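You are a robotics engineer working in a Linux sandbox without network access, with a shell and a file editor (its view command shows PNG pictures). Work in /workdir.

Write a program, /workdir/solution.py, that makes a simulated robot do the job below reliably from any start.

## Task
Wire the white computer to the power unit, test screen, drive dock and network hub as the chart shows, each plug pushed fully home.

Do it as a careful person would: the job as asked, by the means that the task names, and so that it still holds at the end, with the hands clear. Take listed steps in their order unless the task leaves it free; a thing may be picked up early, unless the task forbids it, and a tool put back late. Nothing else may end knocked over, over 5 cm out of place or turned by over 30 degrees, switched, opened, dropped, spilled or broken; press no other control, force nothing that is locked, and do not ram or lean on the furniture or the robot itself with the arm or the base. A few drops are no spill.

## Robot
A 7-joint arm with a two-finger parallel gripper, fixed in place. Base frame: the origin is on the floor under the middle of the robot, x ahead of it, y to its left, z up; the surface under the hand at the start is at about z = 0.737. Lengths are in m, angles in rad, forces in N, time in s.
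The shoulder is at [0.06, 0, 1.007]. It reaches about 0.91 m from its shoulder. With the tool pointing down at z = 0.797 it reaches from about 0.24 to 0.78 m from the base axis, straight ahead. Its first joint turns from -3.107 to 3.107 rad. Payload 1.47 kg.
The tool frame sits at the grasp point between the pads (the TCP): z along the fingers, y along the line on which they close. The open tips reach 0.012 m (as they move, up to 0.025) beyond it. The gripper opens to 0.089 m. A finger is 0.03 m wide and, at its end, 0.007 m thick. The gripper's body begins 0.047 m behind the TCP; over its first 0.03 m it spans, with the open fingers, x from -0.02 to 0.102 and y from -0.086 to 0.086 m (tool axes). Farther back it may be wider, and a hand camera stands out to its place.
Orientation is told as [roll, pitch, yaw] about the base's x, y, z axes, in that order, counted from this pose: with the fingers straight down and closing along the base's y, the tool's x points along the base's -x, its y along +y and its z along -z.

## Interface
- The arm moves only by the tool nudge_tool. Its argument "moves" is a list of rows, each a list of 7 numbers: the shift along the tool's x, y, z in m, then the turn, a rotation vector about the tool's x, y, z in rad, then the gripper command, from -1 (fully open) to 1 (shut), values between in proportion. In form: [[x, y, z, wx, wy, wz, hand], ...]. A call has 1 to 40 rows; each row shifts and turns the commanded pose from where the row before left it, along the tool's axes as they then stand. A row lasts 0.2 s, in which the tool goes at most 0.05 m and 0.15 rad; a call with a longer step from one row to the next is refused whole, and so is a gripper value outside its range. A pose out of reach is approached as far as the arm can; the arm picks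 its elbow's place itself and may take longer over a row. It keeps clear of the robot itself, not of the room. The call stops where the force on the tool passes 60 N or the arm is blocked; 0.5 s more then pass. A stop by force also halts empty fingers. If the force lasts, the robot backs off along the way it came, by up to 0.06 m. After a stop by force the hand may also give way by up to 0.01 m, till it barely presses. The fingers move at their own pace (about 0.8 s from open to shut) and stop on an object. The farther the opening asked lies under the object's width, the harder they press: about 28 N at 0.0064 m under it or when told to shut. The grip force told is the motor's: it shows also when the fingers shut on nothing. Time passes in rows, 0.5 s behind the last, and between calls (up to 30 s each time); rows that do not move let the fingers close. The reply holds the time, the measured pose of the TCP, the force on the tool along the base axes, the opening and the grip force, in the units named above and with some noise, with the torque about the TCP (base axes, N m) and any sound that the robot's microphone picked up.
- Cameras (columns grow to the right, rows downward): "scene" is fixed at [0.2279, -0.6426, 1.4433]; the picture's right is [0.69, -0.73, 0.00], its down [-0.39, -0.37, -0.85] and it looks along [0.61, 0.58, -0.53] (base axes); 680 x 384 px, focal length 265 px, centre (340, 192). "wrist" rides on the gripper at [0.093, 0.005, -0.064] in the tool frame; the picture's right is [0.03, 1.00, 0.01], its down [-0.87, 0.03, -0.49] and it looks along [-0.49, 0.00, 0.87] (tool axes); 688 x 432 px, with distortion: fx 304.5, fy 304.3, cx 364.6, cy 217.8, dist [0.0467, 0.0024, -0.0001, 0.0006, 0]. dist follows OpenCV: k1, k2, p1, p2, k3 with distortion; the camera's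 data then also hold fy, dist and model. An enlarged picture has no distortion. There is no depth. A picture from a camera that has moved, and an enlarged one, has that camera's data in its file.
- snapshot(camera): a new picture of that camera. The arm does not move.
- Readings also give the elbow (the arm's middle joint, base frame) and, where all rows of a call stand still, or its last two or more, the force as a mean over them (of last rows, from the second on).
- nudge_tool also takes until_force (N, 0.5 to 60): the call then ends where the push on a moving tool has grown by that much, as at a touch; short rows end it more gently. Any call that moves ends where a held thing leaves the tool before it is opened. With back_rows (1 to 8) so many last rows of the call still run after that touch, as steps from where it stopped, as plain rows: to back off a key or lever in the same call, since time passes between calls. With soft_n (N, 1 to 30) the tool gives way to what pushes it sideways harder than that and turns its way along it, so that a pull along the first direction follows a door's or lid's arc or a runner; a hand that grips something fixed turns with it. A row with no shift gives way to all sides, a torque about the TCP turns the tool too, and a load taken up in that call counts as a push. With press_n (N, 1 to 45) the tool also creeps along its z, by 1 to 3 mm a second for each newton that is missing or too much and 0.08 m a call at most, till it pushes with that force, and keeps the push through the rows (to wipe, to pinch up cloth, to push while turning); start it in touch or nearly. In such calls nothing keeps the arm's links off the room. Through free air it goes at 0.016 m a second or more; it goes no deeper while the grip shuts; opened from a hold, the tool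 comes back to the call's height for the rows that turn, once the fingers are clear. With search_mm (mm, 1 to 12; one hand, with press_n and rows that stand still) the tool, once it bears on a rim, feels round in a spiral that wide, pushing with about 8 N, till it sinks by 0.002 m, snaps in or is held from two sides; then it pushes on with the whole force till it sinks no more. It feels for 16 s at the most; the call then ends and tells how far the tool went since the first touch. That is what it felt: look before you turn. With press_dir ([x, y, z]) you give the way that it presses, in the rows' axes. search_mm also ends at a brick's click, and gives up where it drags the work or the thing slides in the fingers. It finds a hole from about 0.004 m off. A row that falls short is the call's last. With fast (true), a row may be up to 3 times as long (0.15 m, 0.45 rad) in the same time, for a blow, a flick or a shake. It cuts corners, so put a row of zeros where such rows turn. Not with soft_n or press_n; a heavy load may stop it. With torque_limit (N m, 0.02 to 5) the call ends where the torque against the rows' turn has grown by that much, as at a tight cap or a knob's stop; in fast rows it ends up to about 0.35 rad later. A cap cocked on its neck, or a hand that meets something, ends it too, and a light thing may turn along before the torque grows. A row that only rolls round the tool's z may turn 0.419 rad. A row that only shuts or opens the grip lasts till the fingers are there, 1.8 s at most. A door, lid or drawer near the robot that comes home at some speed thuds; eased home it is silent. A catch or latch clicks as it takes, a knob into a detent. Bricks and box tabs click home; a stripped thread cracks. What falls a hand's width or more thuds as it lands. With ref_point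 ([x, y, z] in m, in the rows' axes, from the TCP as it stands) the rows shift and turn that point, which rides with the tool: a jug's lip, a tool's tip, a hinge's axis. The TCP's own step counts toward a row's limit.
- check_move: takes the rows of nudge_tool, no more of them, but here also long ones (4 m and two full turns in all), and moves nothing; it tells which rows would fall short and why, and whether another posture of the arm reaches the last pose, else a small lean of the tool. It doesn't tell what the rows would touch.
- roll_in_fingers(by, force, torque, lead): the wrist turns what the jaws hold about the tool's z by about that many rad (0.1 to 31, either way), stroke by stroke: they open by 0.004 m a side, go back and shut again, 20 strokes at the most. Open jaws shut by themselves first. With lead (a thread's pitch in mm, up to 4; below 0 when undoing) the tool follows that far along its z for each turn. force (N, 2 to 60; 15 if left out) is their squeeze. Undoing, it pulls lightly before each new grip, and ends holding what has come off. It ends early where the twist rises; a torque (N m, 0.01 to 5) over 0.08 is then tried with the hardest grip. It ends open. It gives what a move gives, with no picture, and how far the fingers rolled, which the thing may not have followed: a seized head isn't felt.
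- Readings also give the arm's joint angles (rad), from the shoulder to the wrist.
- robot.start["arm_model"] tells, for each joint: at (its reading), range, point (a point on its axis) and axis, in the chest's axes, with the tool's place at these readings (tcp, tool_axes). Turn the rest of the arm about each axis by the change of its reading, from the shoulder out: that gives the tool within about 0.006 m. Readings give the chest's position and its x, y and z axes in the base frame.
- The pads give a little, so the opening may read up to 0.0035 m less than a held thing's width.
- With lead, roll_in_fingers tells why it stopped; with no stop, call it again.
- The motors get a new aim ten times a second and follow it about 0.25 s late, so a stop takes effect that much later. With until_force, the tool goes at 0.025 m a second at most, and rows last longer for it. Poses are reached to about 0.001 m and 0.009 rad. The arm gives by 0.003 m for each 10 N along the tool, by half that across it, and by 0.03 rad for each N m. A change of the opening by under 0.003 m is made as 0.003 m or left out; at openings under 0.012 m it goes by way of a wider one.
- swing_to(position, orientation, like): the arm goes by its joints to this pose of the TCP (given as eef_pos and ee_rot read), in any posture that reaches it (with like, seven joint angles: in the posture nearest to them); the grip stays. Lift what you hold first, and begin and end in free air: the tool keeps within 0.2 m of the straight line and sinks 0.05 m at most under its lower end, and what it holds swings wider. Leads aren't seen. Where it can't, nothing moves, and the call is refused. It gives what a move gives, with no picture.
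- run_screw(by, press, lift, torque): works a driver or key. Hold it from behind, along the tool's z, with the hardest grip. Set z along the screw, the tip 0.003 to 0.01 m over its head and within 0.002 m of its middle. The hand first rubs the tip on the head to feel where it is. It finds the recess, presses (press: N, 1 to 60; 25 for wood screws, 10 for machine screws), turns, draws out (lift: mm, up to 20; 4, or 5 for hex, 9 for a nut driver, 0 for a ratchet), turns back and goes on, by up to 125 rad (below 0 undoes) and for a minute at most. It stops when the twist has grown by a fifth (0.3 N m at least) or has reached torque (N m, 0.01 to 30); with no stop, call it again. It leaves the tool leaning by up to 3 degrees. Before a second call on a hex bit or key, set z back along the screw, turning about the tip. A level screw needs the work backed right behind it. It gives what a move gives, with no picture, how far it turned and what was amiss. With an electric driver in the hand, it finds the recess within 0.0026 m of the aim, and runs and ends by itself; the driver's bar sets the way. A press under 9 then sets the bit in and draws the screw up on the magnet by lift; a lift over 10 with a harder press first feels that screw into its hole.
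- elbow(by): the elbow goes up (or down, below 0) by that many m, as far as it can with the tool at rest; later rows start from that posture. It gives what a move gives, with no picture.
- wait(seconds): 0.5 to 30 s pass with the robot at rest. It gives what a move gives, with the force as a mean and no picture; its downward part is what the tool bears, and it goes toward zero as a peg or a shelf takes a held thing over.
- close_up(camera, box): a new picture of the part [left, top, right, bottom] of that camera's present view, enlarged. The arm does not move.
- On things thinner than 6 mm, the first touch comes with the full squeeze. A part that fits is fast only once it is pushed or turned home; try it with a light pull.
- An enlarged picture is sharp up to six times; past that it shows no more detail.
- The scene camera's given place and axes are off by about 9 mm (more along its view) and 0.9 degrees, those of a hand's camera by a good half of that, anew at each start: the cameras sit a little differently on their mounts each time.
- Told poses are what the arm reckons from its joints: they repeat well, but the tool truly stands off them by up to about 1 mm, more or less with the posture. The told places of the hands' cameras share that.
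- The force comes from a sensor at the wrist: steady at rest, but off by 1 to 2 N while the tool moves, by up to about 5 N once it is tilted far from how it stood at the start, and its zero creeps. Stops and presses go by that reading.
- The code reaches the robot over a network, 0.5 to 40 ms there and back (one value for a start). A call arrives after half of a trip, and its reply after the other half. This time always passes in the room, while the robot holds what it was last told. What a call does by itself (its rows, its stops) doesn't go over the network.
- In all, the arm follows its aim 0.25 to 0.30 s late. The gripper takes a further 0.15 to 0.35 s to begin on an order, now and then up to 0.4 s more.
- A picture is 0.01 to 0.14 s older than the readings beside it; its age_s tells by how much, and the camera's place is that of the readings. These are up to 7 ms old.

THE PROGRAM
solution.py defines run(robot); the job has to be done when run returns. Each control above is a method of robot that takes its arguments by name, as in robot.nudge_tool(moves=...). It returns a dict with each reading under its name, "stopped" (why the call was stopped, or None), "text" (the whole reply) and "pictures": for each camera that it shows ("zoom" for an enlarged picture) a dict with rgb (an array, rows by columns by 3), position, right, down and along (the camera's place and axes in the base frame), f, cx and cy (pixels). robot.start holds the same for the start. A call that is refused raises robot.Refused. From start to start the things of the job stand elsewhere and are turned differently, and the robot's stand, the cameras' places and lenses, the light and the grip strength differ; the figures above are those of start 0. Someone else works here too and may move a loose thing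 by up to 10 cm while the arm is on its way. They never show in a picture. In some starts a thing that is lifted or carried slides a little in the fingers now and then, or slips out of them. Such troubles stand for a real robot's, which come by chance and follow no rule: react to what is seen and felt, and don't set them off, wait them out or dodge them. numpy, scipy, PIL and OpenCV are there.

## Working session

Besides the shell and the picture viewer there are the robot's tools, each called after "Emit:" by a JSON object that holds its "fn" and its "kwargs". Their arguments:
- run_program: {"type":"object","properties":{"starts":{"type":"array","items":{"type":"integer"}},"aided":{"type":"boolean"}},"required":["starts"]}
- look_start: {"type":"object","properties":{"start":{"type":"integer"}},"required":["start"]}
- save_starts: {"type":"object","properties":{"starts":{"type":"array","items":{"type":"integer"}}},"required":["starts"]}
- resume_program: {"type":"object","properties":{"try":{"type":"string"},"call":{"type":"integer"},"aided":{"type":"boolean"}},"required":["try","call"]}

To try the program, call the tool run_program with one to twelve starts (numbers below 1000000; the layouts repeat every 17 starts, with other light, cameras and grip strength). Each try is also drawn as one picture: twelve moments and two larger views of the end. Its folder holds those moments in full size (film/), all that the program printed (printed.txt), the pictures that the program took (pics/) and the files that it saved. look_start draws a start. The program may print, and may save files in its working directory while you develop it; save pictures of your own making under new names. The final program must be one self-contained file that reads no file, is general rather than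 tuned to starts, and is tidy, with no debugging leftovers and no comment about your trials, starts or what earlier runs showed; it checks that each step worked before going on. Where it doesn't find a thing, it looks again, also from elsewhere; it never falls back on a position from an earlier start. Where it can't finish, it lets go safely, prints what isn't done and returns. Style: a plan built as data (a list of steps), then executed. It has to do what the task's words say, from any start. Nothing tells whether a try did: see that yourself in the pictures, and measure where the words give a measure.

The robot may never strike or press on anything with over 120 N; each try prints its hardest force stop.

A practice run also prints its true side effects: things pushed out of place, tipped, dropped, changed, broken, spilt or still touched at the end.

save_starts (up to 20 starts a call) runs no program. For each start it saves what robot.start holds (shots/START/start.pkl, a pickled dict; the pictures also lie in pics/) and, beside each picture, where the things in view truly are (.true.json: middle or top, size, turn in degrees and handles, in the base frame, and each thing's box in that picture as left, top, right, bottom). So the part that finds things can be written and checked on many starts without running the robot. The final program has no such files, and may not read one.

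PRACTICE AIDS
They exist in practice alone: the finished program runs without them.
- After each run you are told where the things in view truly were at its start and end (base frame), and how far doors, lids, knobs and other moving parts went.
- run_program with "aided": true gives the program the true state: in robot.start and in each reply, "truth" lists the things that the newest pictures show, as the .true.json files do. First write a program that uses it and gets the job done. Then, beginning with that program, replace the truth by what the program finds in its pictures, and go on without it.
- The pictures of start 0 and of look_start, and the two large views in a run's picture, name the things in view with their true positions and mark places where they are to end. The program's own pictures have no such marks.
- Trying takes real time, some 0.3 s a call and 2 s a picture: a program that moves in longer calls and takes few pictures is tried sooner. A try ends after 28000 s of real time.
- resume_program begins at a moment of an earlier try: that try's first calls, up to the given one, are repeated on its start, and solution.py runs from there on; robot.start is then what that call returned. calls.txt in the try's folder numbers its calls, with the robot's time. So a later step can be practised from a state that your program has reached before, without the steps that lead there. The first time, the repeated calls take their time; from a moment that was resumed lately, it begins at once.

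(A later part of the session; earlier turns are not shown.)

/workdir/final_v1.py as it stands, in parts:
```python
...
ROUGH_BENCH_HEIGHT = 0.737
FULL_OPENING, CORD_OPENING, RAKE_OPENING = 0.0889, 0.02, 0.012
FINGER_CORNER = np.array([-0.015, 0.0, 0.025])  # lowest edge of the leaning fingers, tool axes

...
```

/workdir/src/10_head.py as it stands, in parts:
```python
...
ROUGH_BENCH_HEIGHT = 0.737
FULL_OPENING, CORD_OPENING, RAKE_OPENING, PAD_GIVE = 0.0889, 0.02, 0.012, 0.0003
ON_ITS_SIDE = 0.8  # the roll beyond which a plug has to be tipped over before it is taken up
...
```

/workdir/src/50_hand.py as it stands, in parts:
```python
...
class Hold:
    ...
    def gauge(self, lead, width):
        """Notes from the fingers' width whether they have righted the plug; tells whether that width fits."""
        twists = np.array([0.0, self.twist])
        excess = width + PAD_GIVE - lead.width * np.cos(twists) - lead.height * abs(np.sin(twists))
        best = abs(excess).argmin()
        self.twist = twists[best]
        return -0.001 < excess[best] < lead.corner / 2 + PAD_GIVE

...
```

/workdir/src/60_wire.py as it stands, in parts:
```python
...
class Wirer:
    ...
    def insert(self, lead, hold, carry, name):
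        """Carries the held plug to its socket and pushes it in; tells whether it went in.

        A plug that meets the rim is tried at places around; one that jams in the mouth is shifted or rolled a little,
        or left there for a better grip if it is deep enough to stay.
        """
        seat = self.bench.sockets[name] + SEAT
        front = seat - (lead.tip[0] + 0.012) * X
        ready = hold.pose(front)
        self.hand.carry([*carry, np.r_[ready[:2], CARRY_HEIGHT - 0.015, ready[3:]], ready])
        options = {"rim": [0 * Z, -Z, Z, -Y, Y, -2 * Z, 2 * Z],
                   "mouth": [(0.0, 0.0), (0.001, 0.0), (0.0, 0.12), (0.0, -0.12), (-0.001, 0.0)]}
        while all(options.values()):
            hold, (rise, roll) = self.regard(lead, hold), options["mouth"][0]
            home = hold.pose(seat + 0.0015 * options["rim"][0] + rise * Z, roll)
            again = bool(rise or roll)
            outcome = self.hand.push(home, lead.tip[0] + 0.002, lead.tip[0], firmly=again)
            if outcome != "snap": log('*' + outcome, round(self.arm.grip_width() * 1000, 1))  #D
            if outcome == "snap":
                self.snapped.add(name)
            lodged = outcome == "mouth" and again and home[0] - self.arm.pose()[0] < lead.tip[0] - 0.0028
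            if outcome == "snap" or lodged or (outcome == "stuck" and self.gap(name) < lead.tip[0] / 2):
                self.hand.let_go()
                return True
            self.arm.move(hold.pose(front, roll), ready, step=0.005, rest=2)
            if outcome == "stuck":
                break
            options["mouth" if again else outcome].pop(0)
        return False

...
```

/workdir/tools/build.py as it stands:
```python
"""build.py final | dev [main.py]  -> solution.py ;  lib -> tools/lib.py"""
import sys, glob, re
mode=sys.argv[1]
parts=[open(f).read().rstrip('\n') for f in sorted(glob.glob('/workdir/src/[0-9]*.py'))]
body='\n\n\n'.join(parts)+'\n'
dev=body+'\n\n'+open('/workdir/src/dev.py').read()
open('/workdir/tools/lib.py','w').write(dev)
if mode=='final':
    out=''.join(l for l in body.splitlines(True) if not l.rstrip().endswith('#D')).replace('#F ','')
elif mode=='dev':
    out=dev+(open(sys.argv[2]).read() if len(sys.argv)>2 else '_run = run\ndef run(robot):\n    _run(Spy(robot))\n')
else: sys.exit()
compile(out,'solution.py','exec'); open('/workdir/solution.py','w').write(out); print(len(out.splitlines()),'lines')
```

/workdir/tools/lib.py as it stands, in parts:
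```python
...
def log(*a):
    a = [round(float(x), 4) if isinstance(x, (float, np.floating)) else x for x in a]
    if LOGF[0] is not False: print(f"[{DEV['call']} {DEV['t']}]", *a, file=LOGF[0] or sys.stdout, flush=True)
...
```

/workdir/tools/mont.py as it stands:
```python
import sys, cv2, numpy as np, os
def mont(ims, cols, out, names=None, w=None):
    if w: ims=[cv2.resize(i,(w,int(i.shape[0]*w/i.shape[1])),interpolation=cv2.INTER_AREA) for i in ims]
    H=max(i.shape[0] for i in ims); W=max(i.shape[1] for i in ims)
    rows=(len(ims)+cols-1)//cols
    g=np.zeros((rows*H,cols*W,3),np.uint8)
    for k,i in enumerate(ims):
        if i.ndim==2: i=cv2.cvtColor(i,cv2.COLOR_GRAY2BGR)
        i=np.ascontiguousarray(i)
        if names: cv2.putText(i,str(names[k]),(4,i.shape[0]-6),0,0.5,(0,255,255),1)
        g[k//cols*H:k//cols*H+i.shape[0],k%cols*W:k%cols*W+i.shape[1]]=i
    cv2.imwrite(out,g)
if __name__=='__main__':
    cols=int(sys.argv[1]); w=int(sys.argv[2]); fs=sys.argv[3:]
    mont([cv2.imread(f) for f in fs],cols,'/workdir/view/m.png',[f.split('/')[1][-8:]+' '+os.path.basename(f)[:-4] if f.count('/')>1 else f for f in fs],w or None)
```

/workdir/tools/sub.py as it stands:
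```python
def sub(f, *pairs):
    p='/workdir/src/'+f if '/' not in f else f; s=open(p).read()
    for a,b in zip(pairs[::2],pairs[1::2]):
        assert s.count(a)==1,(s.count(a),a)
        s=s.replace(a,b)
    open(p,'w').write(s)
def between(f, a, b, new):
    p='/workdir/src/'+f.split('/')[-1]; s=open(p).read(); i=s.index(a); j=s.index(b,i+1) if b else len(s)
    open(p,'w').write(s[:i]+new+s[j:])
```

```bash
cd /workdir; tools/lg runs/068_start17016 0 56 'short\|mv hover\|mv rise\|mv swing\|mv push\|mv carry' | cut -c1-150
```

```text
6 loose [(1.17, ([-.217, -.27 , -1.963])), (1.03, ([-.058, .068, 1.047]))]
10 inspect [-.2165 -.2694 .0066 -1.9155 -.0002 -.0001] .8238 -.0001 TRUE[-. -.1 .3] -0 90
10 inspect [-.2162 -.2695 .0079 -1.9174 -.0106 .0548] 1.0 -.0003 TRUE[-.1 -.4 -1.1] -0 90
14 fit_roll [-.2164 -.2695 .0074 -1.9164 -.0035 .0492] .9478 -.0002 TRUE[-.1 -.2 -.6] -0 90
14 fit_roll [-.2164 -.2695 .0074 -1.9164 -.0051 .0511] .9501 -.0002 TRUE[-.1 -.2 -.6] -0 90
14 fit_roll [-.2167 -.2699 .0116 -1.9183 -.0304 -.663] .791 -.0017 TRUE[-.7 -.1 -4.7] -0 90
14 fit_roll [-.2164 -.2695 .0075 -1.9163 -.0055 .0538] .9476 -.0002 TRUE[-.1 -.2 -.6] -0 90
14 fit_roll [-.2164 -.2694 .0074 -1.9184 -.0118 -1.2948] .8051 -.0003 TRUE[-.1 -.2 -.5] -0 90
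14 fit_roll [-.2164 -.2697 .0084 -1.9169 -.0238 1.6283] .6872 .0006 TRUE[-.3 -.2 -1.5] -0 90
16 mv reach [-.2113 -.2539 .0698 -1.923 .7988 -.004] err [-.6 -.3 -.3] F [-.6 -1.4 -1.8] w .0273 q [. .3 .4 2.3 -.9 1.2 2.7] 
17 hover [-. .0002 -. -.0015 .0002 .0001] 1.0
18 mv close_on [-.2105 -.2543 .0301 -1.9153 .8027 .0015] err [.2 -.9 -.] F [-1.1 -1.1 -1.] w .0273 q [. .4 .4 2.2 -.9 1.2 2.8] 
19 mv grip [-.2106 -.2544 .03 -1.9153 .8027 .0015] err [.1 -1. -.1] F [-1.1 -1.1 -1.] w .0152 q [. .4 .4 2.3 -.9 1.2 2.8] 
19 closed .0152
19 *twist .05
20 regard [-.1 -.2 .] [-.0036 .0004 -.0015] 1.0 TRUE[.1 .8 -.6] -0 90
29 regard [.1 .1 .] [-.0053 .0006 -.0009] .8776 TRUE[.9 -.4 -.7] -1 90
31 push [-10.6 .5 .3] [-1.2 .7 1.] [.002 .001 -.004]
32 push [-10.2 .7 .4] [-2.9 .8 1.6] [. -. -.004]
33 push [-10. .7 .6] [-5.2 1. 1.3] [.001 -.005 -.003]
34 push [-10. .7 .5] [-9.5 .7 2.4] [-.001 -.003 -.001]
35 push [-9.8 .3 .8] [-11.7 .1 1.3] [.002 -.009 .002]
36 push [-9.6 .3 1.] [-15.2 -. 1.8] [.001 -.014 .002]
37 *mouth 15.2
38 mv insert [-.0564 -.3036 .0587 .0016 .81 -.0499] err [-.5 .2 .3] F [-.9 1.6 1.8] w .0152 q [.2 .6 -.4 2.4 -.6 -.7 .3] 
39 regard [.1 -.2 .] [-.0034 .0005 -.0008] .9381 TRUE[.9 -.4 -.4] -1 91
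41 push [-10.8 .4 -.3] [-.7 .2 -.2] [.002 .002 -.003]
42 push [-10.2 .2 -.1] [-3.2 .5 .9] [.002 -. -.004]
43 push [-10.2 .2 .] [-6.5 .8 2.1] [.002 -.002 -.002]
44 push [-10. .1 .2] [-11.3 1.2 2.8] [.002 -.005 .001]
45 push [-9.8 .4 .3] [-13.9 1. 1.8] [-.002 -.012 .001]
46 push [-10. .3 .] [-16.6 . .7] [-.001 -.006 -.]
47 push [-9.9 .3 .2] [-19.8 .5 1.2] [-.001 -.009 .001]
48 push [-9.8 .4 .3] [-23.2 .1 1.3] [-.002 -.013 .001]
49 *mouth 15.2
50 mv grip [-.0396 -.3036 .0608 .0006 .8046 -.0418] err [.3 -. 1.] F [-1.9 1.7 1.7] w .0261 q [.2 .6 -.4 2.4 -.6 -.7 .3] 
51 mv let_go [-.0583 -.3027 .1025 .0007 .8037 -.0419] err [-.4 .1 .4] F [-.7 1.5 2.2] w .0261 q [.2 .4 -.4 2.5 -.7 -.6 .4] 
52 gap hub B [. . .] .0 .0 TRUE[-26.2 -33.9 -29.1] -45 90
52 *LOST hub B inf
52 SETBACK yellow network lead the plug is not home
```

```bash
cd /workdir; python3 - <<'E'
import glob,re,numpy as np,collections
W=collections.defaultdict(list); n=collections.Counter()
for f in sorted(glob.glob('runs/0[3-6]*/log.txt')):
    r=int(f[5:8])
    if r<35: continue
    L=open(f).read().splitlines()
    for i,l in enumerate(L):
        m=re.search(r'\] closed ([\d.]+)',l)
        if not m: continue
        w=float(m[1]); tw=re.search(r'\*twist (\S+)',L[i+1]) if i+1<len(L) else None; out=[]; last=None
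        roll=float(re.findall(r'-?[\d.]+(?:e-?\d+)?',L[i-1].split('[')[2].split(']')[0])[-1])
        fits=[re.findall(r'-?[\d.]+(?:e-?\d+)?',x.split('] ',1)[1].split('TRUE')[0]) for x in L[max(0,i-40):i] if 'fit_roll' in x]
        est=max(fits,key=lambda x:float(x[6]))[5] if fits else ''
        for x in L[i+1:]:
            if '] push' in x: last=re.search(r'\] push \[\s*(\S+)',x)[1]
            k=re.search(r'\*(mouth|rim|stuck|LOST)|(SEATED)|(SETBACK)',x)
            if k:
                out.append(k[0]+(last if k[1]=='mouth' else '')+(x.split()[-1] if k[1]=='LOST' else ''))
                if not k[1]: break
        kind=min((.012,.015,.017,.021),key=lambda a:abs(a-w))
        if out==['SEATED'] and not tw: W[kind].append(w)
        n[kind]+=1
        if tw or any('mouth' in o for o in out): print(f[5:8],f.split('start')[1][:5],w,'tw',tw and tw[1],'hand',round(roll,2),'est',est,' '.join(out))
for k,v in W.items(): print(k,n[k],len(v),np.percentile(v,[1,10,50,90,99]).round(5))
E
```

```text
053 10207 0.0224 tw 0.31 hand 0.35 est 0.6579 SETBACK
054 10207 0.0224 tw 0.35 hand 0.35 est 0.6996 *mouth-6.4 *rim *mouth-5.9 *rim *rim SETBACK
054 10207 0.0227 tw 0.22 hand 0.34 est 0.5665 SEATED
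056 10207 0.0235 tw 0.4 hand 0.31 est 0.7109 SETBACK
057 10207 0.0235 tw 0.4 hand 0.3 est 0.7009 SETBACK
057 10207 0.0235 tw 0.4 hand 0.3 est 0.6997 SETBACK
058 10207 0.0235 tw 0.4 hand 0.08 est 0.4765 SETBACK
059 10207 0.0235 tw 0.4 hand 0.3 est 0.696 SEATED
060 10207 0.0235 tw 0.4 hand 0.07 est 0.476 SEATED
061 11903 0.012 tw None hand 0.0 est  *mouth-7.3 *stuck SEATED
061 11910 0.0176 tw 0.04 hand 0.0 est 0.0422 SEATED
062 11909 0.0123 tw None hand 0.0 est  *mouth-7. SEATED
065 15303 0.0209 tw None hand 0.01 est  *rim *mouth-5.9 SEATED
065 15308 0.0152 tw 0.05 hand 0.0 est 0.0549 *mouth-9.6 *mouth-9.6 *LOSTinf SETBACK
065 15313 0.0177 tw -0.1 hand 0.01 est -0.0313 SEATED
068 17016 0.0152 tw 0.05 hand 0.0 est 0.0511 *mouth-9.6 *mouth-9.8 *LOSTinf SETBACK
0.017 62 58 [0.0167 0.0168 0.0168 0.0172 0.0173]
0.012 60 55 [0.0119  0.0119  0.012   0.0121  0.01245]
0.021 70 57 [0.0206 0.0207 0.0208 0.0213 0.0213]
0.015 62 60 [0.0147 0.0147 0.0149 0.0152 0.0153]
```

```bash
cd /workdir; tools/py - <<'E'
from sub import *
sub('src/50_hand.py',"twists = np.array([0.0, self.twist])","twists = np.array([0.0, self.twist * (width > lead.width + WIDTH_NOISE)])")
sub('src/10_head.py',"FULL_OPENING, CORD_OPENING, RAKE_OPENING, PAD_GIVE = 0.0889, 0.02, 0.012, 0.0003","FULL_OPENING, CORD_OPENING, RAKE_OPENING = 0.0889, 0.02, 0.012\nPAD_GIVE, WIDTH_NOISE = 0.0003, 0.0004")
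sub('src/60_wire.py',"lead.tip[0] - 0.0028","lead.tip[0] - 0.0045",
 """"mouth": [(0.0, 0.0), (0.001, 0.0), (0.0, 0.12), (0.0, -0.12), (-0.001, 0.0)]}""",
 """"mouth": [(0, 0), (0.001, 0), (0, 0.06), (0, -0.06), (0, 0.13), (0, -0.13), (-0.001, 0)]}""")
E
python3 tools/resume.py runs/067_start17016 318 "DEV['tries']=1; globals()['WIDTH_NOISE']=0"
```

```text
1594 lines
```

Emit:
{"fn": "resume_program", "kwargs": {"try": "066_start17016", "call": 312}}

```text
start 17016: the program ran to its end; ended at 516 s after 52 calls; force stops 0; side effects: none; picture: runs/069_start17016/film.png
truly, at the start (base frame, m): black lead middle [0.418, 0.362, 0.74]; black plug middle [0.439, 0.193, 0.742], turned 156.0 degrees; yellow lead middle [0.455, 0.198, 0.739]; yellow plug middle [0.502, 0.374, 0.742], turned -17.0 degrees; yellow plug middle [0.436, 0.006, 0.742], turned 175.0 degrees; white lead middle [0.507, 0.392, 0.738]; white plug middle [0.48, 0.554, 0.741], turned 11.0 degrees; white plug middle [0.505, 0.23, 0.741], turned 172.0 degrees; blue lead middle [0.576, 0.141, 0.738]; blue plug middle [0.562, 0.299, 0.74], turned 1.0 degrees; blue plug middle [0.602, -0.016, 0.74], turned -170.0 degrees; cream top shell middle [0.621, -0.176, 0.74], turned -133.0 degrees
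truly, at the end (base frame, m): black lead middle [0.42, 0.5, 0.757]; black plug middle [0.479, 0.629, 0.771], turned -75.0 degrees; black plug middle [0.538, 0.408, 0.771], turned -75.0 degrees; yellow lead middle [0.514, 0.126, 0.748]; yellow plug middle [0.487, 0.302, 0.742], turned 5.0 degrees; yellow plug middle [0.642, 0.025, 0.771], turned -75.0 degrees; white lead middle [0.449, 0.425, 0.758]; white plug middle [0.51, 0.513, 0.771], turned -75.0 degrees; white plug middle [0.549, 0.366, 0.771], turned -75.0 degrees; blue lead middle [0.51, 0.194, 0.762]; blue plug middle [0.573, 0.275, 0.771], turned -75.0 degrees; blue plug middle [0.608, 0.144, 0.771], turned -75.0 degrees
7 plugged
```

```bash
cd /workdir; r=$(ls -d runs/069_*); grep -a '\*\|SEATED\|closed\|SETB' $r/log.txt | cut -c1-100; tools/pp $r 25 200 | cut -c1-900
```

```text
[19 465.7] closed 0.0148
[45 501.8] SEATED hub B [ -0.2
29 regard [.1 -. .] .9694 ;-11.2:-.6;-9.3:-2.7;-7.1:-2.3;-6.:-3.9;-5.2:-6.4;-4.3:-8.3;-1.5:-6.8 snap;-.:-8.1;.1:-11.2;.1:-15.4;.2:-19.9;45 gap hub B [.2 .1 -.] -.0054 1.0 ;45 SEATED hub B [-.2;
```

```bash
cd /workdir; python3 tools/resume.py runs/067_start17016 318 "DEV['tries']=1; globals().update(WIDTH_NOISE=-1,PAD_GIVE=0.0008)"
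```

```text
1594 lines
```

Emit:
{"fn": "resume_program", "kwargs": {"try": "066_start17016", "call": 312}}

```text
start 17016: the program ran to its end; ended at 518 s after 53 calls; force stops 0; side effects: none; picture: runs/070_start17016/film.png
truly, at the start (base frame, m): black lead middle [0.418, 0.362, 0.74]; black plug middle [0.439, 0.193, 0.742], turned 156.0 degrees; yellow lead middle [0.455, 0.198, 0.739]; yellow plug middle [0.502, 0.374, 0.742], turned -17.0 degrees; yellow plug middle [0.436, 0.006, 0.742], turned 175.0 degrees; white lead middle [0.507, 0.392, 0.738]; white plug middle [0.48, 0.554, 0.741], turned 11.0 degrees; white plug middle [0.505, 0.23, 0.741], turned 172.0 degrees; blue lead middle [0.576, 0.141, 0.738]; blue plug middle [0.562, 0.299, 0.74], turned 1.0 degrees; blue plug middle [0.602, -0.016, 0.74], turned -170.0 degrees; cream top shell middle [0.621, -0.176, 0.74], turned -133.0 degrees
truly, at the end (base frame, m): black lead middle [0.42, 0.5, 0.757]; black plug middle [0.479, 0.629, 0.771], turned -75.0 degrees; black plug middle [0.538, 0.408, 0.771], turned -75.0 degrees; yellow lead middle [0.514, 0.126, 0.748]; yellow plug middle [0.487, 0.302, 0.742], turned 4.0 degrees; yellow plug middle [0.642, 0.025, 0.771], turned -75.0 degrees; white lead middle [0.449, 0.425, 0.758]; white plug middle [0.51, 0.513, 0.771], turned -75.0 degrees; white plug middle [0.549, 0.366, 0.771], turned -75.0 degrees; blue lead middle [0.51, 0.194, 0.762]; blue plug middle [0.573, 0.275, 0.771], turned -75.0 degrees; blue plug middle [0.608, 0.144, 0.771], turned -75.0 degrees
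7 plugged
```

```bash
cd /workdir; r=$(ls -d runs/070_*); grep -a '\*\|SEATED\|closed\|SETB' $r/log.txt | cut -c1-100; tools/pp $r 25 200 | cut -c1-900
```

```text
[19 465.8] closed 0.0152
[46 503.3] SEATED hub B [ -0.3
29 regard [.2 .1 .] .9592 ;-11.1:-1.;-9.1:-3.1;-8.4:-3.5;-5.7:-2.8;-4.9:-4.8;-4.3:-7.4;-3.7:-10.;-.2:-6.1 snap;.1:-8.9;.2:-13.7;.2:-16.6;.4:-21.4;46 gap hub B [.3 .1 -.] -.0038 1.0 ;46 SEATED hub B [-.3;
```

```bash
cd /workdir; grep -ac fit_roll runs/069_*/log.txt runs/070_*/log.txt; python3 tools/resume.py runs/067_start17016 318 "DEV['tries']=1; Hold.gauge=lambda s,l,w: setattr(s,'twist',0.052) or True"
```

```text
runs/069_start17016/log.txt:6
runs/070_start17016/log.txt:6
1594 lines
```

Emit:
{"fn": "resume_program", "kwargs": {"try": "066_start17016", "call": 312}}

```text
start 17016: the program ran to its end; ended at 546 s after 77 calls; force stops 0; side effects: none; picture: runs/071_start17016/film.png
truly, at the start (base frame, m): black lead middle [0.418, 0.362, 0.74]; black plug middle [0.439, 0.193, 0.742], turned 156.0 degrees; yellow lead middle [0.455, 0.198, 0.739]; yellow plug middle [0.502, 0.374, 0.742], turned -17.0 degrees; yellow plug middle [0.436, 0.006, 0.742], turned 175.0 degrees; white lead middle [0.507, 0.392, 0.738]; white plug middle [0.48, 0.554, 0.741], turned 11.0 degrees; white plug middle [0.505, 0.23, 0.741], turned 172.0 degrees; blue lead middle [0.576, 0.141, 0.738]; blue plug middle [0.562, 0.299, 0.74], turned 1.0 degrees; blue plug middle [0.602, -0.016, 0.74], turned -170.0 degrees; cream top shell middle [0.621, -0.176, 0.74], turned -133.0 degrees
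truly, at the end (base frame, m): black lead middle [0.42, 0.5, 0.757]; black plug middle [0.479, 0.629, 0.771], turned -75.0 degrees; black plug middle [0.538, 0.408, 0.771], turned -75.0 degrees; yellow lead middle [0.515, 0.126, 0.748]; yellow plug middle [0.488, 0.302, 0.742], turned 4.0 degrees; yellow plug middle [0.642, 0.025, 0.771], turned -75.0 degrees; white lead middle [0.449, 0.425, 0.758]; white plug middle [0.51, 0.513, 0.771], turned -75.0 degrees; white plug middle [0.549, 0.366, 0.771], turned -75.0 degrees; blue lead middle [0.51, 0.194, 0.762]; blue plug middle [0.573, 0.275, 0.771], turned -75.0 degrees; blue plug middle [0.608, 0.144, 0.771], turned -75.0 degrees
7 plugged
```

```bash
cd /workdir; r=$(ls -d runs/071_*); grep -a '\*\|SEATED\|closed\|SETB' $r/log.txt | cut -c1-100; tools/pp $r 25 200 | cut -c1-900
```

```text
[19 466.1] closed 0.0148
[19 466.1] *twist 0.05
[37 492.0] *mouth 15.2
[50 508.3] *mouth 15.2
[70 532.8] SEATED hub B [ -0.3
29 regard [.3 .2 .] .9592 ;-11.1:-.1;-10.:-2.4;-9.9:-6.3;-9.8:-9.6;-9.8:-12.1;-9.7:-16.6;37 *mouth 15.2;39 regard [-.3 -.1 .] .9192 ;-11.5:.1;-10.2:-3.4;-10.2:-6.1;-10.:-9.4;-10.1:-12.6;-9.9:-14.3;-9.9:-20.;-9.8:-21.3;-9.9:-26.2;50 *mouth 15.2;52 regard [. -. .] 1.0 ;-11.:.;-9.8:-2.1;-7.2:-2.2;-6.3:-2.7;-5.2:-5.1;-4.8:-6.9;-3.8:-10.2;-.5:-6.2 snap;.4:-8.2;.5:-11.9;.5:-15.6;.6:-18.5;.6:-24.4;70 gap hub B [.3 . -.] -.0013 1.0 ;70 SEATED hub B [-.3;
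```

```bash
cd /workdir; python3 tools/build.py final; python3 tools/lint.py | grep -v 'nodoc\|big'; grep -n 'log(\|LAST\|DEV\|pickle\|open(\|truth' solution.py | grep -v 'np.log' ; cp solution.py final_v3.py; diff final_v2.py final_v3.py
```

```text
1476 lines
unused ['_', '__init__']
57c57,58
< FULL_OPENING, CORD_OPENING, RAKE_OPENING, PAD_GIVE = 0.0889, 0.02, 0.012, 0.0003
---
> FULL_OPENING, CORD_OPENING, RAKE_OPENING = 0.0889, 0.02, 0.012
> PAD_GIVE, WIDTH_NOISE = 0.0003, 0.0004
835c836
<         twists = np.array([0.0, self.twist])
---
>         twists = np.array([0.0, self.twist * (width > lead.width + WIDTH_NOISE)])
1202c1203
<                    "mouth": [(0.0, 0.0), (0.001, 0.0), (0.0, 0.12), (0.0, -0.12), (-0.001, 0.0)]}
---
>                    "mouth": [(0, 0), (0.001, 0), (0, 0.06), (0, -0.06), (0, 0.13), (0, -0.13), (-0.001, 0)]}
1210c1211
<             lodged = outcome == "mouth" and again and home[0] - self.arm.pose()[0] < lead.tip[0] - 0.0028
---
>             lodged = outcome == "mouth" and again and home[0] - self.arm.pose()[0] < lead.tip[0] - 0.0045
```

Emit:
{"fn": "run_program", "kwargs": {"starts": [18700,18702,18703,18704,18706,18707,18708,18709,18713,18714,18715,18716]}}

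```text
start 18700: the program ran to its end; ended at 635 s after 446 calls; force stops 0; side effects: none; picture: runs/072_start18700/film.png
truly, at the start (base frame, m): black lead middle [0.475, 0.214, 0.74]; black plug middle [0.588, 0.362, 0.743], turned -48.0 degrees; black plug middle [0.443, 0.024, 0.743], turned -175.0 degrees; yellow lead middle [0.597, 0.096, 0.74]; yellow plug middle [0.649, 0.278, 0.744], turned -32.0 degrees; yellow plug middle [0.57, -0.097, 0.743], turned 166.0 degrees; white lead middle [0.621, 0.245, 0.74]; white plug middle [0.61, 0.409, 0.742], turned 4.0 degrees; white plug middle [0.634, 0.081, 0.742], turned -175.0 degrees; blue lead middle [0.577, 0.085, 0.74]; blue plug middle [0.561, 0.239, 0.742], turned 24.0 degrees; blue plug middle [0.512, -0.048, 0.742], turned 129.0 degrees; wiring chart middle [0.889, -0.041, 0.878], turned -103.0 degrees
truly, at the end (base frame, m): black lead middle [0.623, 0.376, 0.755]; black plug middle [0.73, 0.463, 0.773], turned -101.0 degrees; black plug middle [0.686, 0.239, 0.773], turned -101.0 degrees; yellow lead middle [0.545, -0.016, 0.757]; yellow plug middle [0.651, 0.058, 0.773], turned -101.0 degrees; yellow plug middle [0.61, -0.15, 0.773], turned -102.0 degrees; white lead middle [0.615, 0.276, 0.754]; white plug middle [0.706, 0.345, 0.773], turned -101.0 degrees; white plug middle [0.677, 0.196, 0.773], turned -101.0 degrees; blue lead middle [0.567, 0.059, 0.76]; blue plug middle [0.658, 0.104, 0.773], turned -101.0 degrees; blue plug middle [0.632, -0.029, 0.773], turned -102.0 degrees
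All eight plugs are home.

start 18702: the program ran to its end; ended at 758 s after 518 calls; force stops 0; side effects: none; picture: runs/072_start18702/film.png
truly, at the start (base frame, m): black lead middle [0.401, 0.33, 0.739]; black plug middle [0.485, 0.161, 0.741], turned -131.0 degrees; yellow lead middle [0.383, 0.195, 0.739]; yellow plug middle [0.447, 0.374, 0.748], turned -32.0 degrees; yellow plug middle [0.362, 0.001, 0.742], turned 176.0 degrees; white lead middle [0.455, 0.498, 0.738]; white plug middle [0.477, 0.352, 0.741], turned -142.0 degrees; blue lead middle [0.532, 0.152, 0.738]; blue plug middle [0.554, 0.306, 0.74], turned 1.0 degrees; blue plug middle [0.459, 0.022, 0.74], turned 130.0 degrees; cream top shell middle [0.46, -0.352, 0.74], turned -67.0 degrees; blue circuit board middle [0.602, -0.273, 0.756], turned -119.0 degrees; rib rest middle [0.601, -0.275, 0.74], turned -119.0 degrees
truly, at the end (base frame, m): black lead middle [0.51, 0.456, 0.755]; black plug middle [0.604, 0.571, 0.77], turned -91.0 degrees; black plug middle [0.597, 0.344, 0.771], turned -92.0 degrees; yellow lead middle [0.498, 0.062, 0.758]; yellow plug middle [0.593, 0.16, 0.771], turned -92.0 degrees; yellow plug middle [0.586, -0.053, 0.771], turned -92.0 degrees; white lead middle [0.521, 0.39, 0.755]; white plug middle [0.6, 0.452, 0.772], turned -92.0 degrees; white plug middle [0.595, 0.3, 0.771], turned -92.0 degrees; blue lead middle [0.51, 0.149, 0.76]; blue plug middle [0.592, 0.206, 0.771], turned -92.0 degrees; blue plug middle [0.588, 0.07, 0.771], turned -92.0 degrees
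plug in the blue USB lead: the plug did not go in
All eight plugs are home.

start 18703: the program ran to its end; ended at 731 s after 521 calls; force stops 0; side effects: none; picture: runs/072_start18703/film.png
truly, at the start (base frame, m): black lead middle [0.551, 0.27, 0.739]; black plug middle [0.465, 0.441, 0.742], turned 52.0 degrees; black plug middle [0.552, 0.08, 0.742], turned 164.0 degrees; yellow lead middle [0.499, 0.177, 0.739]; yellow plug middle [0.464, 0.364, 0.742], turned 30.0 degrees; yellow plug middle [0.448, -0.003, 0.742], turned 150.0 degrees; white lead middle [0.515, 0.428, 0.74]; white plug middle [0.538, 0.265, 0.742], turned -169.0 degrees; blue lead middle [0.607, 0.143, 0.739]; blue plug middle [0.587, 0.301, 0.741], turned 12.0 degrees; blue plug middle [0.604, -0.016, 0.741], turned 175.0 degrees
truly, at the end (base frame, m): black lead middle [0.556, 0.448, 0.752]; black plug middle [0.647, 0.559, 0.772], turned -93.0 degrees; black plug middle [0.635, 0.331, 0.772], turned -93.0 degrees; yellow lead middle [0.53, 0.052, 0.758]; yellow plug middle [0.627, 0.147, 0.772], turned -93.0 degrees; yellow plug middle [0.616, -0.065, 0.772], turned -93.0 degrees; white lead middle [0.559, 0.38, 0.758]; white plug middle [0.641, 0.439, 0.772], turned -93.0 degrees; white plug middle [0.633, 0.287, 0.772], turned -93.0 degrees; blue lead middle [0.543, 0.136, 0.76]; blue plug middle [0.627, 0.194, 0.772], turned -93.0 degrees; blue plug middle [0.62, 0.058, 0.772], turned -93.0 degrees
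All eight plugs are home.

start 18704: the program ran to its end; ended at 677 s after 454 calls; force stops 0; side effects: none; picture: runs/072_start18704/film.png
truly, at the start (base frame, m): black lead middle [0.332, 0.309, 0.725]; black plug middle [0.415, 0.447, 0.737], turned -78.0 degrees; black plug middle [0.366, 0.123, 0.737], turned -154.0 degrees; yellow lead middle [0.331, -0.035, 0.728]; yellow plug middle [0.411, 0.121, 0.738], turned -52.0 degrees; yellow plug middle [0.381, -0.206, 0.738], turned -131.0 degrees; white lead middle [0.44, 0.151, 0.734]; white plug middle [0.42, 0.314, 0.737], turned 12.0 degrees; white plug middle [0.448, -0.012, 0.737], turned -180.0 degrees; blue lead middle [0.528, 0.08, 0.734]; blue plug middle [0.514, 0.235, 0.736], turned 21.0 degrees; blue plug middle [0.522, -0.074, 0.736], turned 155.0 degrees; contact cleaner can middle [0.786, 0.418, 0.819], turned 116.0 degrees; scrap tray middle [0.602, 0.619, 0.744], turned -129.0 degrees
truly, at the end (base frame, m): black lead middle [0.511, 0.346, 0.748]; black plug middle [0.602, 0.454, 0.767], turned -91.0 degrees; black plug middle [0.6, 0.226, 0.767], turned -91.0 degrees; yellow lead middle [0.508, -0.055, 0.749]; yellow plug middle [0.599, 0.042, 0.767], turned -91.0 degrees; yellow plug middle [0.597, -0.171, 0.767], turned -91.0 degrees; white lead middle [0.518, 0.266, 0.755]; white plug middle [0.6, 0.334, 0.767], turned -91.0 degrees; white plug middle [0.599, 0.182, 0.766], turned -91.0 degrees; blue lead middle [0.517, 0.023, 0.75]; blue plug middle [0.598, 0.088, 0.766], turned -90.0 degrees; blue plug middle [0.597, -0.048, 0.767], turned -91.0 degrees
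All eight plugs are home.

start 18706: the program ran to its end; ended at 628 s after 433 calls; force stops 0; side effects: none; picture: runs/072_start18706/film.png
truly, at the start (base frame, m): black lead middle [0.412, 0.218, 0.735]; black plug middle [0.427, 0.412, 0.738], turned 10.0 degrees; black plug middle [0.367, 0.026, 0.738], turned 169.0 degrees; yellow lead middle [0.421, 0.035, 0.735]; yellow plug middle [0.463, 0.228, 0.739], turned -11.0 degrees; yellow plug middle [0.373, -0.155, 0.739], turned 164.0 degrees; white lead middle [0.49, 0.331, 0.735]; white plug middle [0.484, 0.482, 0.738], turned 30.0 degrees; white plug middle [0.521, 0.173, 0.738], turned -159.0 degrees; blue lead middle [0.547, 0.047, 0.735]; blue plug middle [0.573, 0.199, 0.737], turned 13.0 degrees; blue plug middle [0.469, -0.085, 0.737], turned 130.0 degrees
truly, at the end (base frame, m): black lead middle [0.536, 0.378, 0.751]; black plug middle [0.629, 0.484, 0.768], turned -93.0 degrees; black plug middle [0.618, 0.257, 0.768], turned -93.0 degrees; yellow lead middle [0.514, -0.023, 0.755]; yellow plug middle [0.611, 0.073, 0.768], turned -93.0 degrees; yellow plug middle [0.6, -0.14, 0.768], turned -93.0 degrees; white lead middle [0.54, 0.303, 0.756]; white plug middle [0.623, 0.364, 0.768], turned -92.0 degrees; white plug middle [0.616, 0.213, 0.768], turned -93.0 degrees; blue lead middle [0.528, 0.062, 0.757]; blue plug middle [0.611, 0.118, 0.769], turned -92.0 degrees; blue plug middle [0.604, -0.017, 0.768], turned -93.0 degrees
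All eight plugs are home.

start 18707: the program ran to its end; ended at 716 s after 504 calls; force stops 0; side effects: none; picture: runs/072_start18707/film.png
truly, at the start (base frame, m): black lead middle [0.469, 0.379, 0.75]; black plug middle [0.454, 0.186, 0.753], turned 169.0 degrees; yellow lead middle [0.555, 0.206, 0.752]; yellow plug middle [0.605, 0.387, 0.753], turned 6.0 degrees; yellow plug middle [0.43, 0.064, 0.753], turned 140.0 degrees; white lead middle [0.55, 0.33, 0.75]; white plug middle [0.494, 0.485, 0.752], turned 20.0 degrees; white plug middle [0.606, 0.176, 0.752], turned -160.0 degrees; blue lead middle [0.594, 0.136, 0.75]; blue plug middle [0.587, 0.295, 0.753], turned -2.0 degrees; blue plug middle [0.611, -0.023, 0.752], turned -173.0 degrees
truly, at the end (base frame, m): black lead middle [0.534, 0.425, 0.764]; black plug middle [0.614, 0.541, 0.783], turned -85.0 degrees; black plug middle [0.634, 0.314, 0.783], turned -85.0 degrees; yellow lead middle [0.57, 0.026, 0.767]; yellow plug middle [0.652, 0.13, 0.783], turned -85.0 degrees; yellow plug middle [0.67, -0.082, 0.783], turned -85.0 degrees; white lead middle [0.55, 0.343, 0.766]; white plug middle [0.624, 0.421, 0.783], turned -85.0 degrees; white plug middle [0.637, 0.27, 0.783], turned -84.0 degrees; blue lead middle [0.571, 0.11, 0.769]; blue plug middle [0.645, 0.176, 0.783], turned -85.0 degrees; blue plug middle [0.657, 0.041, 0.782], turned -85.0 degrees
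All eight plugs are home.

start 18708: the program ran to its end; ended at 655 s after 443 calls; force stops 0; side effects: none; picture: runs/072_start18708/film.png
truly, at the start (base frame, m): black lead middle [0.519, 0.285, 0.75]; black plug middle [0.58, 0.442, 0.753], turned -54.0 degrees; black plug middle [0.517, 0.093, 0.753], turned 175.0 degrees; yellow lead middle [0.355, 0.235, 0.745]; yellow plug middle [0.425, 0.394, 0.754], turned -55.0 degrees; yellow plug middle [0.393, 0.05, 0.754], turned -151.0 degrees; white lead middle [0.477, 0.396, 0.75]; white plug middle [0.527, 0.539, 0.753], turned -34.0 degrees; white plug middle [0.51, 0.241, 0.753], turned -154.0 degrees; blue lead middle [0.583, 0.081, 0.75]; blue plug middle [0.59, 0.241, 0.752], turned 1.0 degrees; blue plug middle [0.559, -0.076, 0.752], turned 168.0 degrees
truly, at the end (base frame, m): black lead middle [0.551, 0.458, 0.767]; black plug middle [0.647, 0.555, 0.783], turned -94.0 degrees; black plug middle [0.629, 0.328, 0.783], turned -96.0 degrees; yellow lead middle [0.517, 0.051, 0.769]; yellow plug middle [0.617, 0.144, 0.783], turned -94.0 degrees; yellow plug middle [0.6, -0.068, 0.783], turned -95.0 degrees; white lead middle [0.55, 0.374, 0.772]; white plug middle [0.638, 0.435, 0.783], turned -94.0 degrees; white plug middle [0.625, 0.284, 0.783], turned -95.0 degrees; blue lead middle [0.533, 0.135, 0.771]; blue plug middle [0.618, 0.19, 0.783], turned -94.0 degrees; blue plug middle [0.608, 0.055, 0.783], turned -94.0 degrees
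All eight plugs are home.

start 18709: the program ran to its end; ended at 601 s after 414 calls; force stops 0; side effects: none; picture: runs/072_start18709/film.png
truly, at the start (base frame, m): black lead middle [0.465, 0.204, 0.747]; black plug middle [0.506, 0.394, 0.748], turned -21.0 degrees; black plug middle [0.471, 0.005, 0.748], turned -174.0 degrees; yellow lead middle [0.451, 0.015, 0.745]; yellow plug middle [0.514, 0.196, 0.749], turned -4.0 degrees; yellow plug middle [0.411, -0.176, 0.749], turned 176.0 degrees; white lead middle [0.565, 0.227, 0.745]; white plug middle [0.564, 0.389, 0.748], turned -1.0 degrees; white plug middle [0.54, 0.074, 0.748], turned 154.0 degrees; blue lead middle [0.58, -0.004, 0.745]; blue plug middle [0.645, 0.133, 0.747], turned -7.0 degrees; blue plug middle [0.473, -0.11, 0.747], turned 135.0 degrees
truly, at the end (base frame, m): black lead middle [0.603, 0.328, 0.76]; black plug middle [0.717, 0.413, 0.778], turned -104.0 degrees; black plug middle [0.662, 0.192, 0.778], turned -104.0 degrees; yellow lead middle [0.509, -0.06, 0.763]; yellow plug middle [0.62, 0.012, 0.778], turned -104.0 degrees; yellow plug middle [0.568, -0.194, 0.778], turned -104.0 degrees; white lead middle [0.591, 0.249, 0.768]; white plug middle [0.688, 0.296, 0.778], turned -103.0 degrees; white plug middle [0.651, 0.149, 0.778], turned -104.0 degrees; blue lead middle [0.541, 0.024, 0.765]; blue plug middle [0.629, 0.058, 0.778], turned -104.0 degrees; blue plug middle [0.596, -0.074, 0.778], turned -104.0 degrees
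All eight plugs are home.

start 18713: the program ran to its end; ended at 682 s after 463 calls; force stops 0; side effects: none; picture: runs/072_start18713/film.png
truly, at the start (base frame, m): black lead middle [0.426, 0.293, 0.747]; black plug middle [0.331, 0.465, 0.747], turned 27.0 degrees; black plug middle [0.463, 0.109, 0.747], turned 170.0 degrees; yellow lead middle [0.478, 0.214, 0.745]; yellow plug middle [0.437, 0.396, 0.748], turned -13.0 degrees; yellow plug middle [0.524, 0.027, 0.748], turned -172.0 degrees; white lead middle [0.383, 0.402, 0.744]; white plug middle [0.376, 0.566, 0.747], turned 3.0 degrees; white plug middle [0.39, 0.237, 0.747], turned -177.0 degrees; blue lead middle [0.485, 0.085, 0.746]; blue plug middle [0.535, 0.235, 0.747], turned -20.0 degrees; blue plug middle [0.466, -0.072, 0.746], turned -170.0 degrees
truly, at the end (base frame, m): black lead middle [0.429, 0.465, 0.761]; black plug middle [0.51, 0.581, 0.777], turned -86.0 degrees; black plug middle [0.527, 0.354, 0.777], turned -86.0 degrees; yellow lead middle [0.458, 0.06, 0.762]; yellow plug middle [0.542, 0.17, 0.777], turned -86.0 degrees; yellow plug middle [0.558, -0.042, 0.777], turned -86.0 degrees; white lead middle [0.442, 0.385, 0.768]; white plug middle [0.519, 0.461, 0.777], turned -86.0 degrees; white plug middle [0.53, 0.31, 0.778], turned -86.0 degrees; blue lead middle [0.461, 0.15, 0.765]; blue plug middle [0.537, 0.216, 0.777], turned -86.0 degrees; blue plug middle [0.547, 0.08, 0.777], turned -86.0 degrees
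All eight plugs are home.

start 18714: the program ran to its end; ended at 580 s after 407 calls; force stops 0; side effects: none; picture: runs/072_start18714/film.png
truly, at the start (base frame, m): black lead middle [0.254, 0.387, 0.749]; black plug middle [0.181, 0.569, 0.752], turned 13.0 degrees; black plug middle [0.266, 0.197, 0.752], turned 173.0 degrees; yellow lead middle [0.456, 0.205, 0.75]; yellow plug middle [0.349, 0.368, 0.752], turned 41.0 degrees; yellow plug middle [0.496, 0.021, 0.752], turned 173.0 degrees; white lead middle [0.361, 0.399, 0.749]; white plug middle [0.356, 0.561, 0.751], turned 9.0 degrees; white plug middle [0.316, 0.248, 0.751], turned 159.0 degrees; blue lead middle [0.44, 0.278, 0.748]; blue plug middle [0.43, 0.435, 0.751], turned 15.0 degrees; blue plug middle [0.433, 0.125, 0.751], turned -174.0 degrees
truly, at the end (base frame, m): black lead middle [0.331, 0.539, 0.763]; black plug middle [0.39, 0.669, 0.781], turned -76.0 degrees; black plug middle [0.447, 0.449, 0.781], turned -76.0 degrees; yellow lead middle [0.432, 0.153, 0.763]; yellow plug middle [0.495, 0.271, 0.781], turned -75.0 degrees; yellow plug middle [0.547, 0.065, 0.782], turned -76.0 degrees; white lead middle [0.36, 0.465, 0.763]; white plug middle [0.42, 0.553, 0.781], turned -76.0 degrees; white plug middle [0.458, 0.406, 0.781], turned -75.0 degrees; blue lead middle [0.42, 0.241, 0.768]; blue plug middle [0.481, 0.315, 0.781], turned -75.0 degrees; blue plug middle [0.515, 0.183, 0.781], turned -75.0 degrees
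All eight plugs are home.

start 18715: the program ran to its end; ended at 618 s after 428 calls; force stops 0; side effects: none; picture: runs/072_start18715/film.png
truly, at the start (base frame, m): black lead middle [0.498, 0.228, 0.747]; black plug middle [0.528, 0.416, 0.75], turned -28.0 degrees; black plug middle [0.507, 0.03, 0.75], turned 178.0 degrees; yellow lead middle [0.429, -0.001, 0.747]; yellow plug middle [0.464, 0.189, 0.75], turned -17.0 degrees; yellow plug middle [0.454, -0.191, 0.75], turned -151.0 degrees; white lead middle [0.584, 0.136, 0.747]; white plug middle [0.566, 0.299, 0.749], turned 15.0 degrees; white plug middle [0.594, -0.028, 0.749], turned -176.0 degrees; blue lead middle [0.56, -0.026, 0.747]; blue plug middle [0.563, 0.134, 0.749], turned -1.0 degrees; blue plug middle [0.557, -0.185, 0.749], turned 179.0 degrees
truly, at the end (base frame, m): black lead middle [0.556, 0.347, 0.763]; black plug middle [0.646, 0.456, 0.78], turned -90.0 degrees; black plug middle [0.646, 0.228, 0.78], turned -90.0 degrees; yellow lead middle [0.556, -0.055, 0.766]; yellow plug middle [0.647, 0.043, 0.78], turned -90.0 degrees; yellow plug middle [0.647, -0.169, 0.78], turned -90.0 degrees; white lead middle [0.566, 0.266, 0.763]; white plug middle [0.646, 0.336, 0.78], turned -90.0 degrees; white plug middle [0.646, 0.184, 0.78], turned -90.0 degrees; blue lead middle [0.564, 0.028, 0.767]; blue plug middle [0.645, 0.09, 0.78], turned -90.0 degrees; blue plug middle [0.645, -0.046, 0.779], turned -90.0 degrees
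All eight plugs are home.

start 18716: the program ran to its end; ended at 700 s after 468 calls; force stops 0; side effects: none; picture: runs/072_start18716/film.png
truly, at the start (base frame, m): black lead middle [0.415, 0.361, 0.74]; black plug middle [0.279, 0.494, 0.741], turned 59.0 degrees; black plug middle [0.44, 0.188, 0.742], turned 160.0 degrees; yellow lead middle [0.454, 0.195, 0.739]; yellow plug middle [0.499, 0.372, 0.742], turned -15.0 degrees; yellow plug middle [0.436, 0.003, 0.742], turned 175.0 degrees; white lead middle [0.503, 0.391, 0.738]; white plug middle [0.48, 0.553, 0.741], turned 11.0 degrees; white plug middle [0.491, 0.231, 0.741], turned 167.0 degrees; blue lead middle [0.576, 0.141, 0.738]; blue plug middle [0.56, 0.299, 0.74], turned 3.0 degrees; blue plug middle [0.602, -0.016, 0.74], turned -170.0 degrees
truly, at the end (base frame, m): black lead middle [0.42, 0.5, 0.757]; black plug middle [0.479, 0.628, 0.771], turned -75.0 degrees; black plug middle [0.538, 0.408, 0.771], turned -75.0 degrees; yellow lead middle [0.526, 0.118, 0.759]; yellow plug middle [0.587, 0.231, 0.772], turned -75.0 degrees; yellow plug middle [0.642, 0.025, 0.771], turned -75.0 degrees; white lead middle [0.449, 0.426, 0.758]; white plug middle [0.51, 0.513, 0.771], turned -75.0 degrees; white plug middle [0.549, 0.366, 0.771], turned -75.0 degrees; blue lead middle [0.511, 0.195, 0.759]; blue plug middle [0.573, 0.275, 0.772], turned -75.0 degrees; blue plug middle [0.608, 0.144, 0.771], turned -75.0 degrees
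All eight plugs are home.
```

```bash
cd /workdir; python3 - <<'E'
s=open('/tmp/ends.py').read()
new='''E={18700:[.73,.463,.686,.239,.651,.058,.61,-.15,.706,.345,.677,.196,.658,.104,.632,-.029],
18702:[.604,.571,.597,.344,.593,.16,.586,-.053,.6,.452,.595,.3,.592,.206,.588,.07],
18703:[.647,.559,.635,.331,.627,.147,.616,-.065,.641,.439,.633,.287,.627,.194,.62,.058],
18704:[.602,.454,.6,.226,.599,.042,.597,-.171,.6,.334,.599,.182,.598,.088,.597,-.048],
18706:[.629,.484,.618,.257,.611,.073,.6,-.14,.623,.364,.616,.213,.611,.118,.604,-.017],
18707:[.614,.541,.634,.314,.652,.13,.67,-.082,.624,.421,.637,.27,.645,.176,.657,.041],
18708:[.647,.555,.629,.328,.617,.144,.6,-.068,.638,.435,.625,.284,.618,.19,.608,.055],
18709:[.717,.413,.662,.192,.62,.012,.568,-.194,.688,.296,.651,.149,.629,.058,.596,-.074],
18713:[.51,.581,.527,.354,.542,.17,.558,-.042,.519,.461,.53,.31,.537,.216,.547,.08],
18714:[.39,.669,.447,.449,.495,.271,.547,.065,.42,.553,.458,.406,.481,.315,.515,.183],
18715:[.646,.456,.646,.228,.647,.043,.647,-.169,.646,.336,.646,.184,.645,.09,.645,-.046],
18716:[.479,.628,.538,.408,.587,.231,.642,.025,.51,.513,.549,.366,.573,.275,.608,.144]}
'''
exec(s[:s.index('E={')]+new+s[s.index('F={}'):])
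E
cmp solution.py final_v3.py && echo same; ls runs/072_start18702/pics/*zoom.png | sort -t/ -k4 -n > /tmp/a; (sed -n 11p /tmp/a; head -n -26 /tmp/a | tail -39) > /tmp/l; tools/py tools/mont.py 8 200 $(cat /tmp/l)
```

```text
18700 stands out mm [-0.  -0.7 -1.7 -2.2  0.5 -0.2  0.4 -0.1] side max 0.0007
18702 stands out mm [-0.9 -0.6 -2.  -1.3 -0.5  0.1  0.3  0.3] side max 0.0011
18703 stands out mm [-0.3 -0.4 -2.1 -2.2 -0.7 -0.7  0.4  0.2] side max 0.0005
18704 stands out mm [-0.6 -0.7 -1.5 -1.4  0.3 -0.2 -0.  -0.3] side max 0.0001
18706 stands out mm [ 0.5  0.2 -2.  -1.6  0.5  0.   0.3  0.6] side max 0.0009
18707 stands out mm [-0.7 -0.6 -2.2 -1.4 -0.1  0.4  0.7  0.7] side max 0.0007
18708 stands out mm [ 0.1  0.3 -2.2 -1.9 -0.3  0.8  0.4 -0.3] side max 0.0006
18709 stands out mm [-0.3 -0.1 -2.6 -1.6 -0.3  0.3 -0.2  0.1] side max 0.0005
18713 stands out mm [ 0.4 -0.1 -1.8 -2.4  0.1  0.1 -0.1 -0.2] side max 0.0007
18714 stands out mm [ 0.5 -0.1 -2.4 -1.6  0.2 -0.1  0.2  0.1] side max 0.0008
18715 stands out mm [ 0.5 -0.2 -1.7 -2.3  0.1 -0.3  0.4  0.1] side max 0.0006
18716 stands out mm [ 0.1 -0.1 -1.7 -1.6 -0.1  0.1  0.5  0.5] side max 0.0008
same
```

View /workdir/view/m.png

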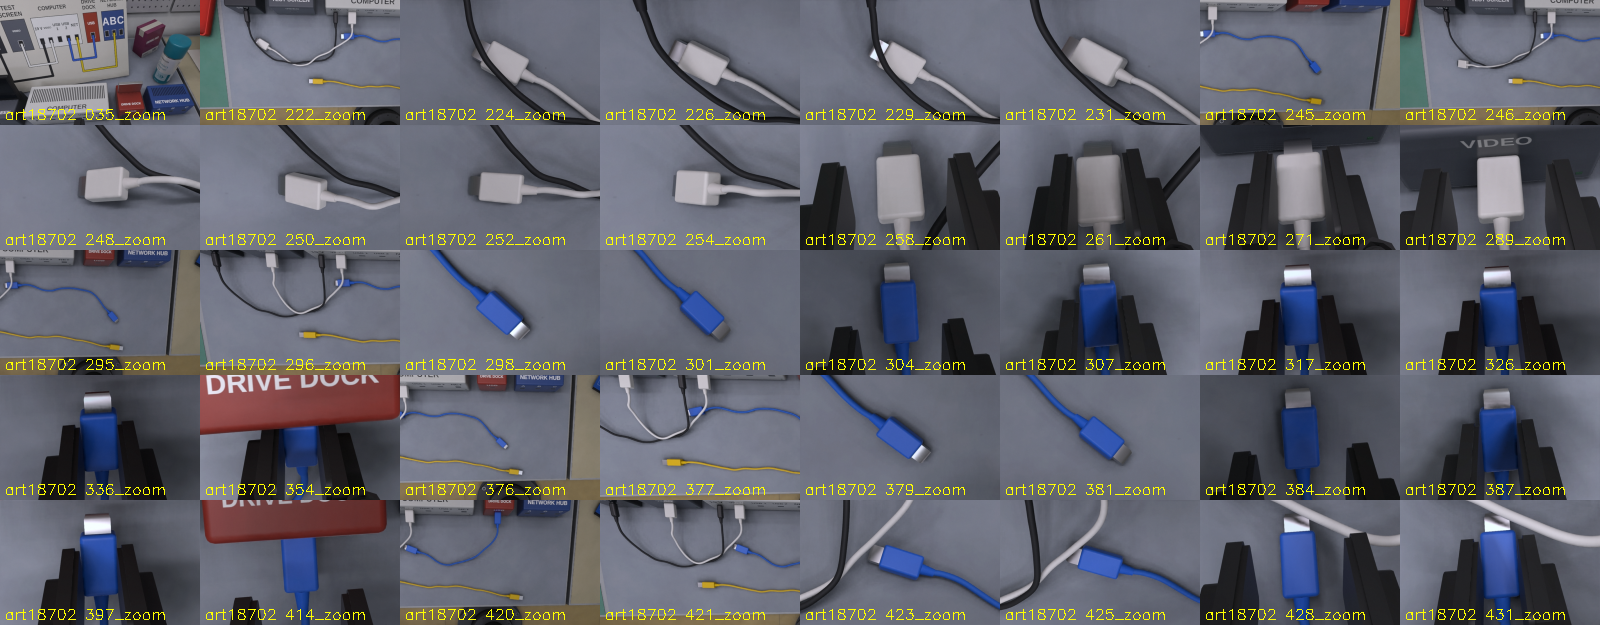

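```bash
cd /workdir; grep -n -i 'trial\|earlier\|layout\|debug\|todo\|start [0-9]\|#D\|#F' solution.py; grep -n '^import\|^from\|print(' solution.py; tools/py - <<'E'
import cv2,glob,numpy as np
ims=[cv2.resize(cv2.imread(f)[600:810,640:1280],(426,140)) for f in sorted(glob.glob('runs/072_*/film.png'))]
cv2.imwrite('view/m.png',np.vstack([np.hstack(ims[i:i+3]) for i in range(0,12,3)]))
E
```

```text
8:import itertools
9:from collections import Counter, namedtuple
10:from functools import partial
12:import cv2
13:import numpy as np
14:from scipy import ndimage, sparse
15:from scipy.optimize import least_squares
16:from scipy.sparse.csgraph import dijkstra
17:from scipy.spatial.transform import Rotation
1461:            print(f"{step.title}: {setback}")
1476:    print("Not done: " + "; ".join(missing) if missing else "All eight plugs are home.")
```

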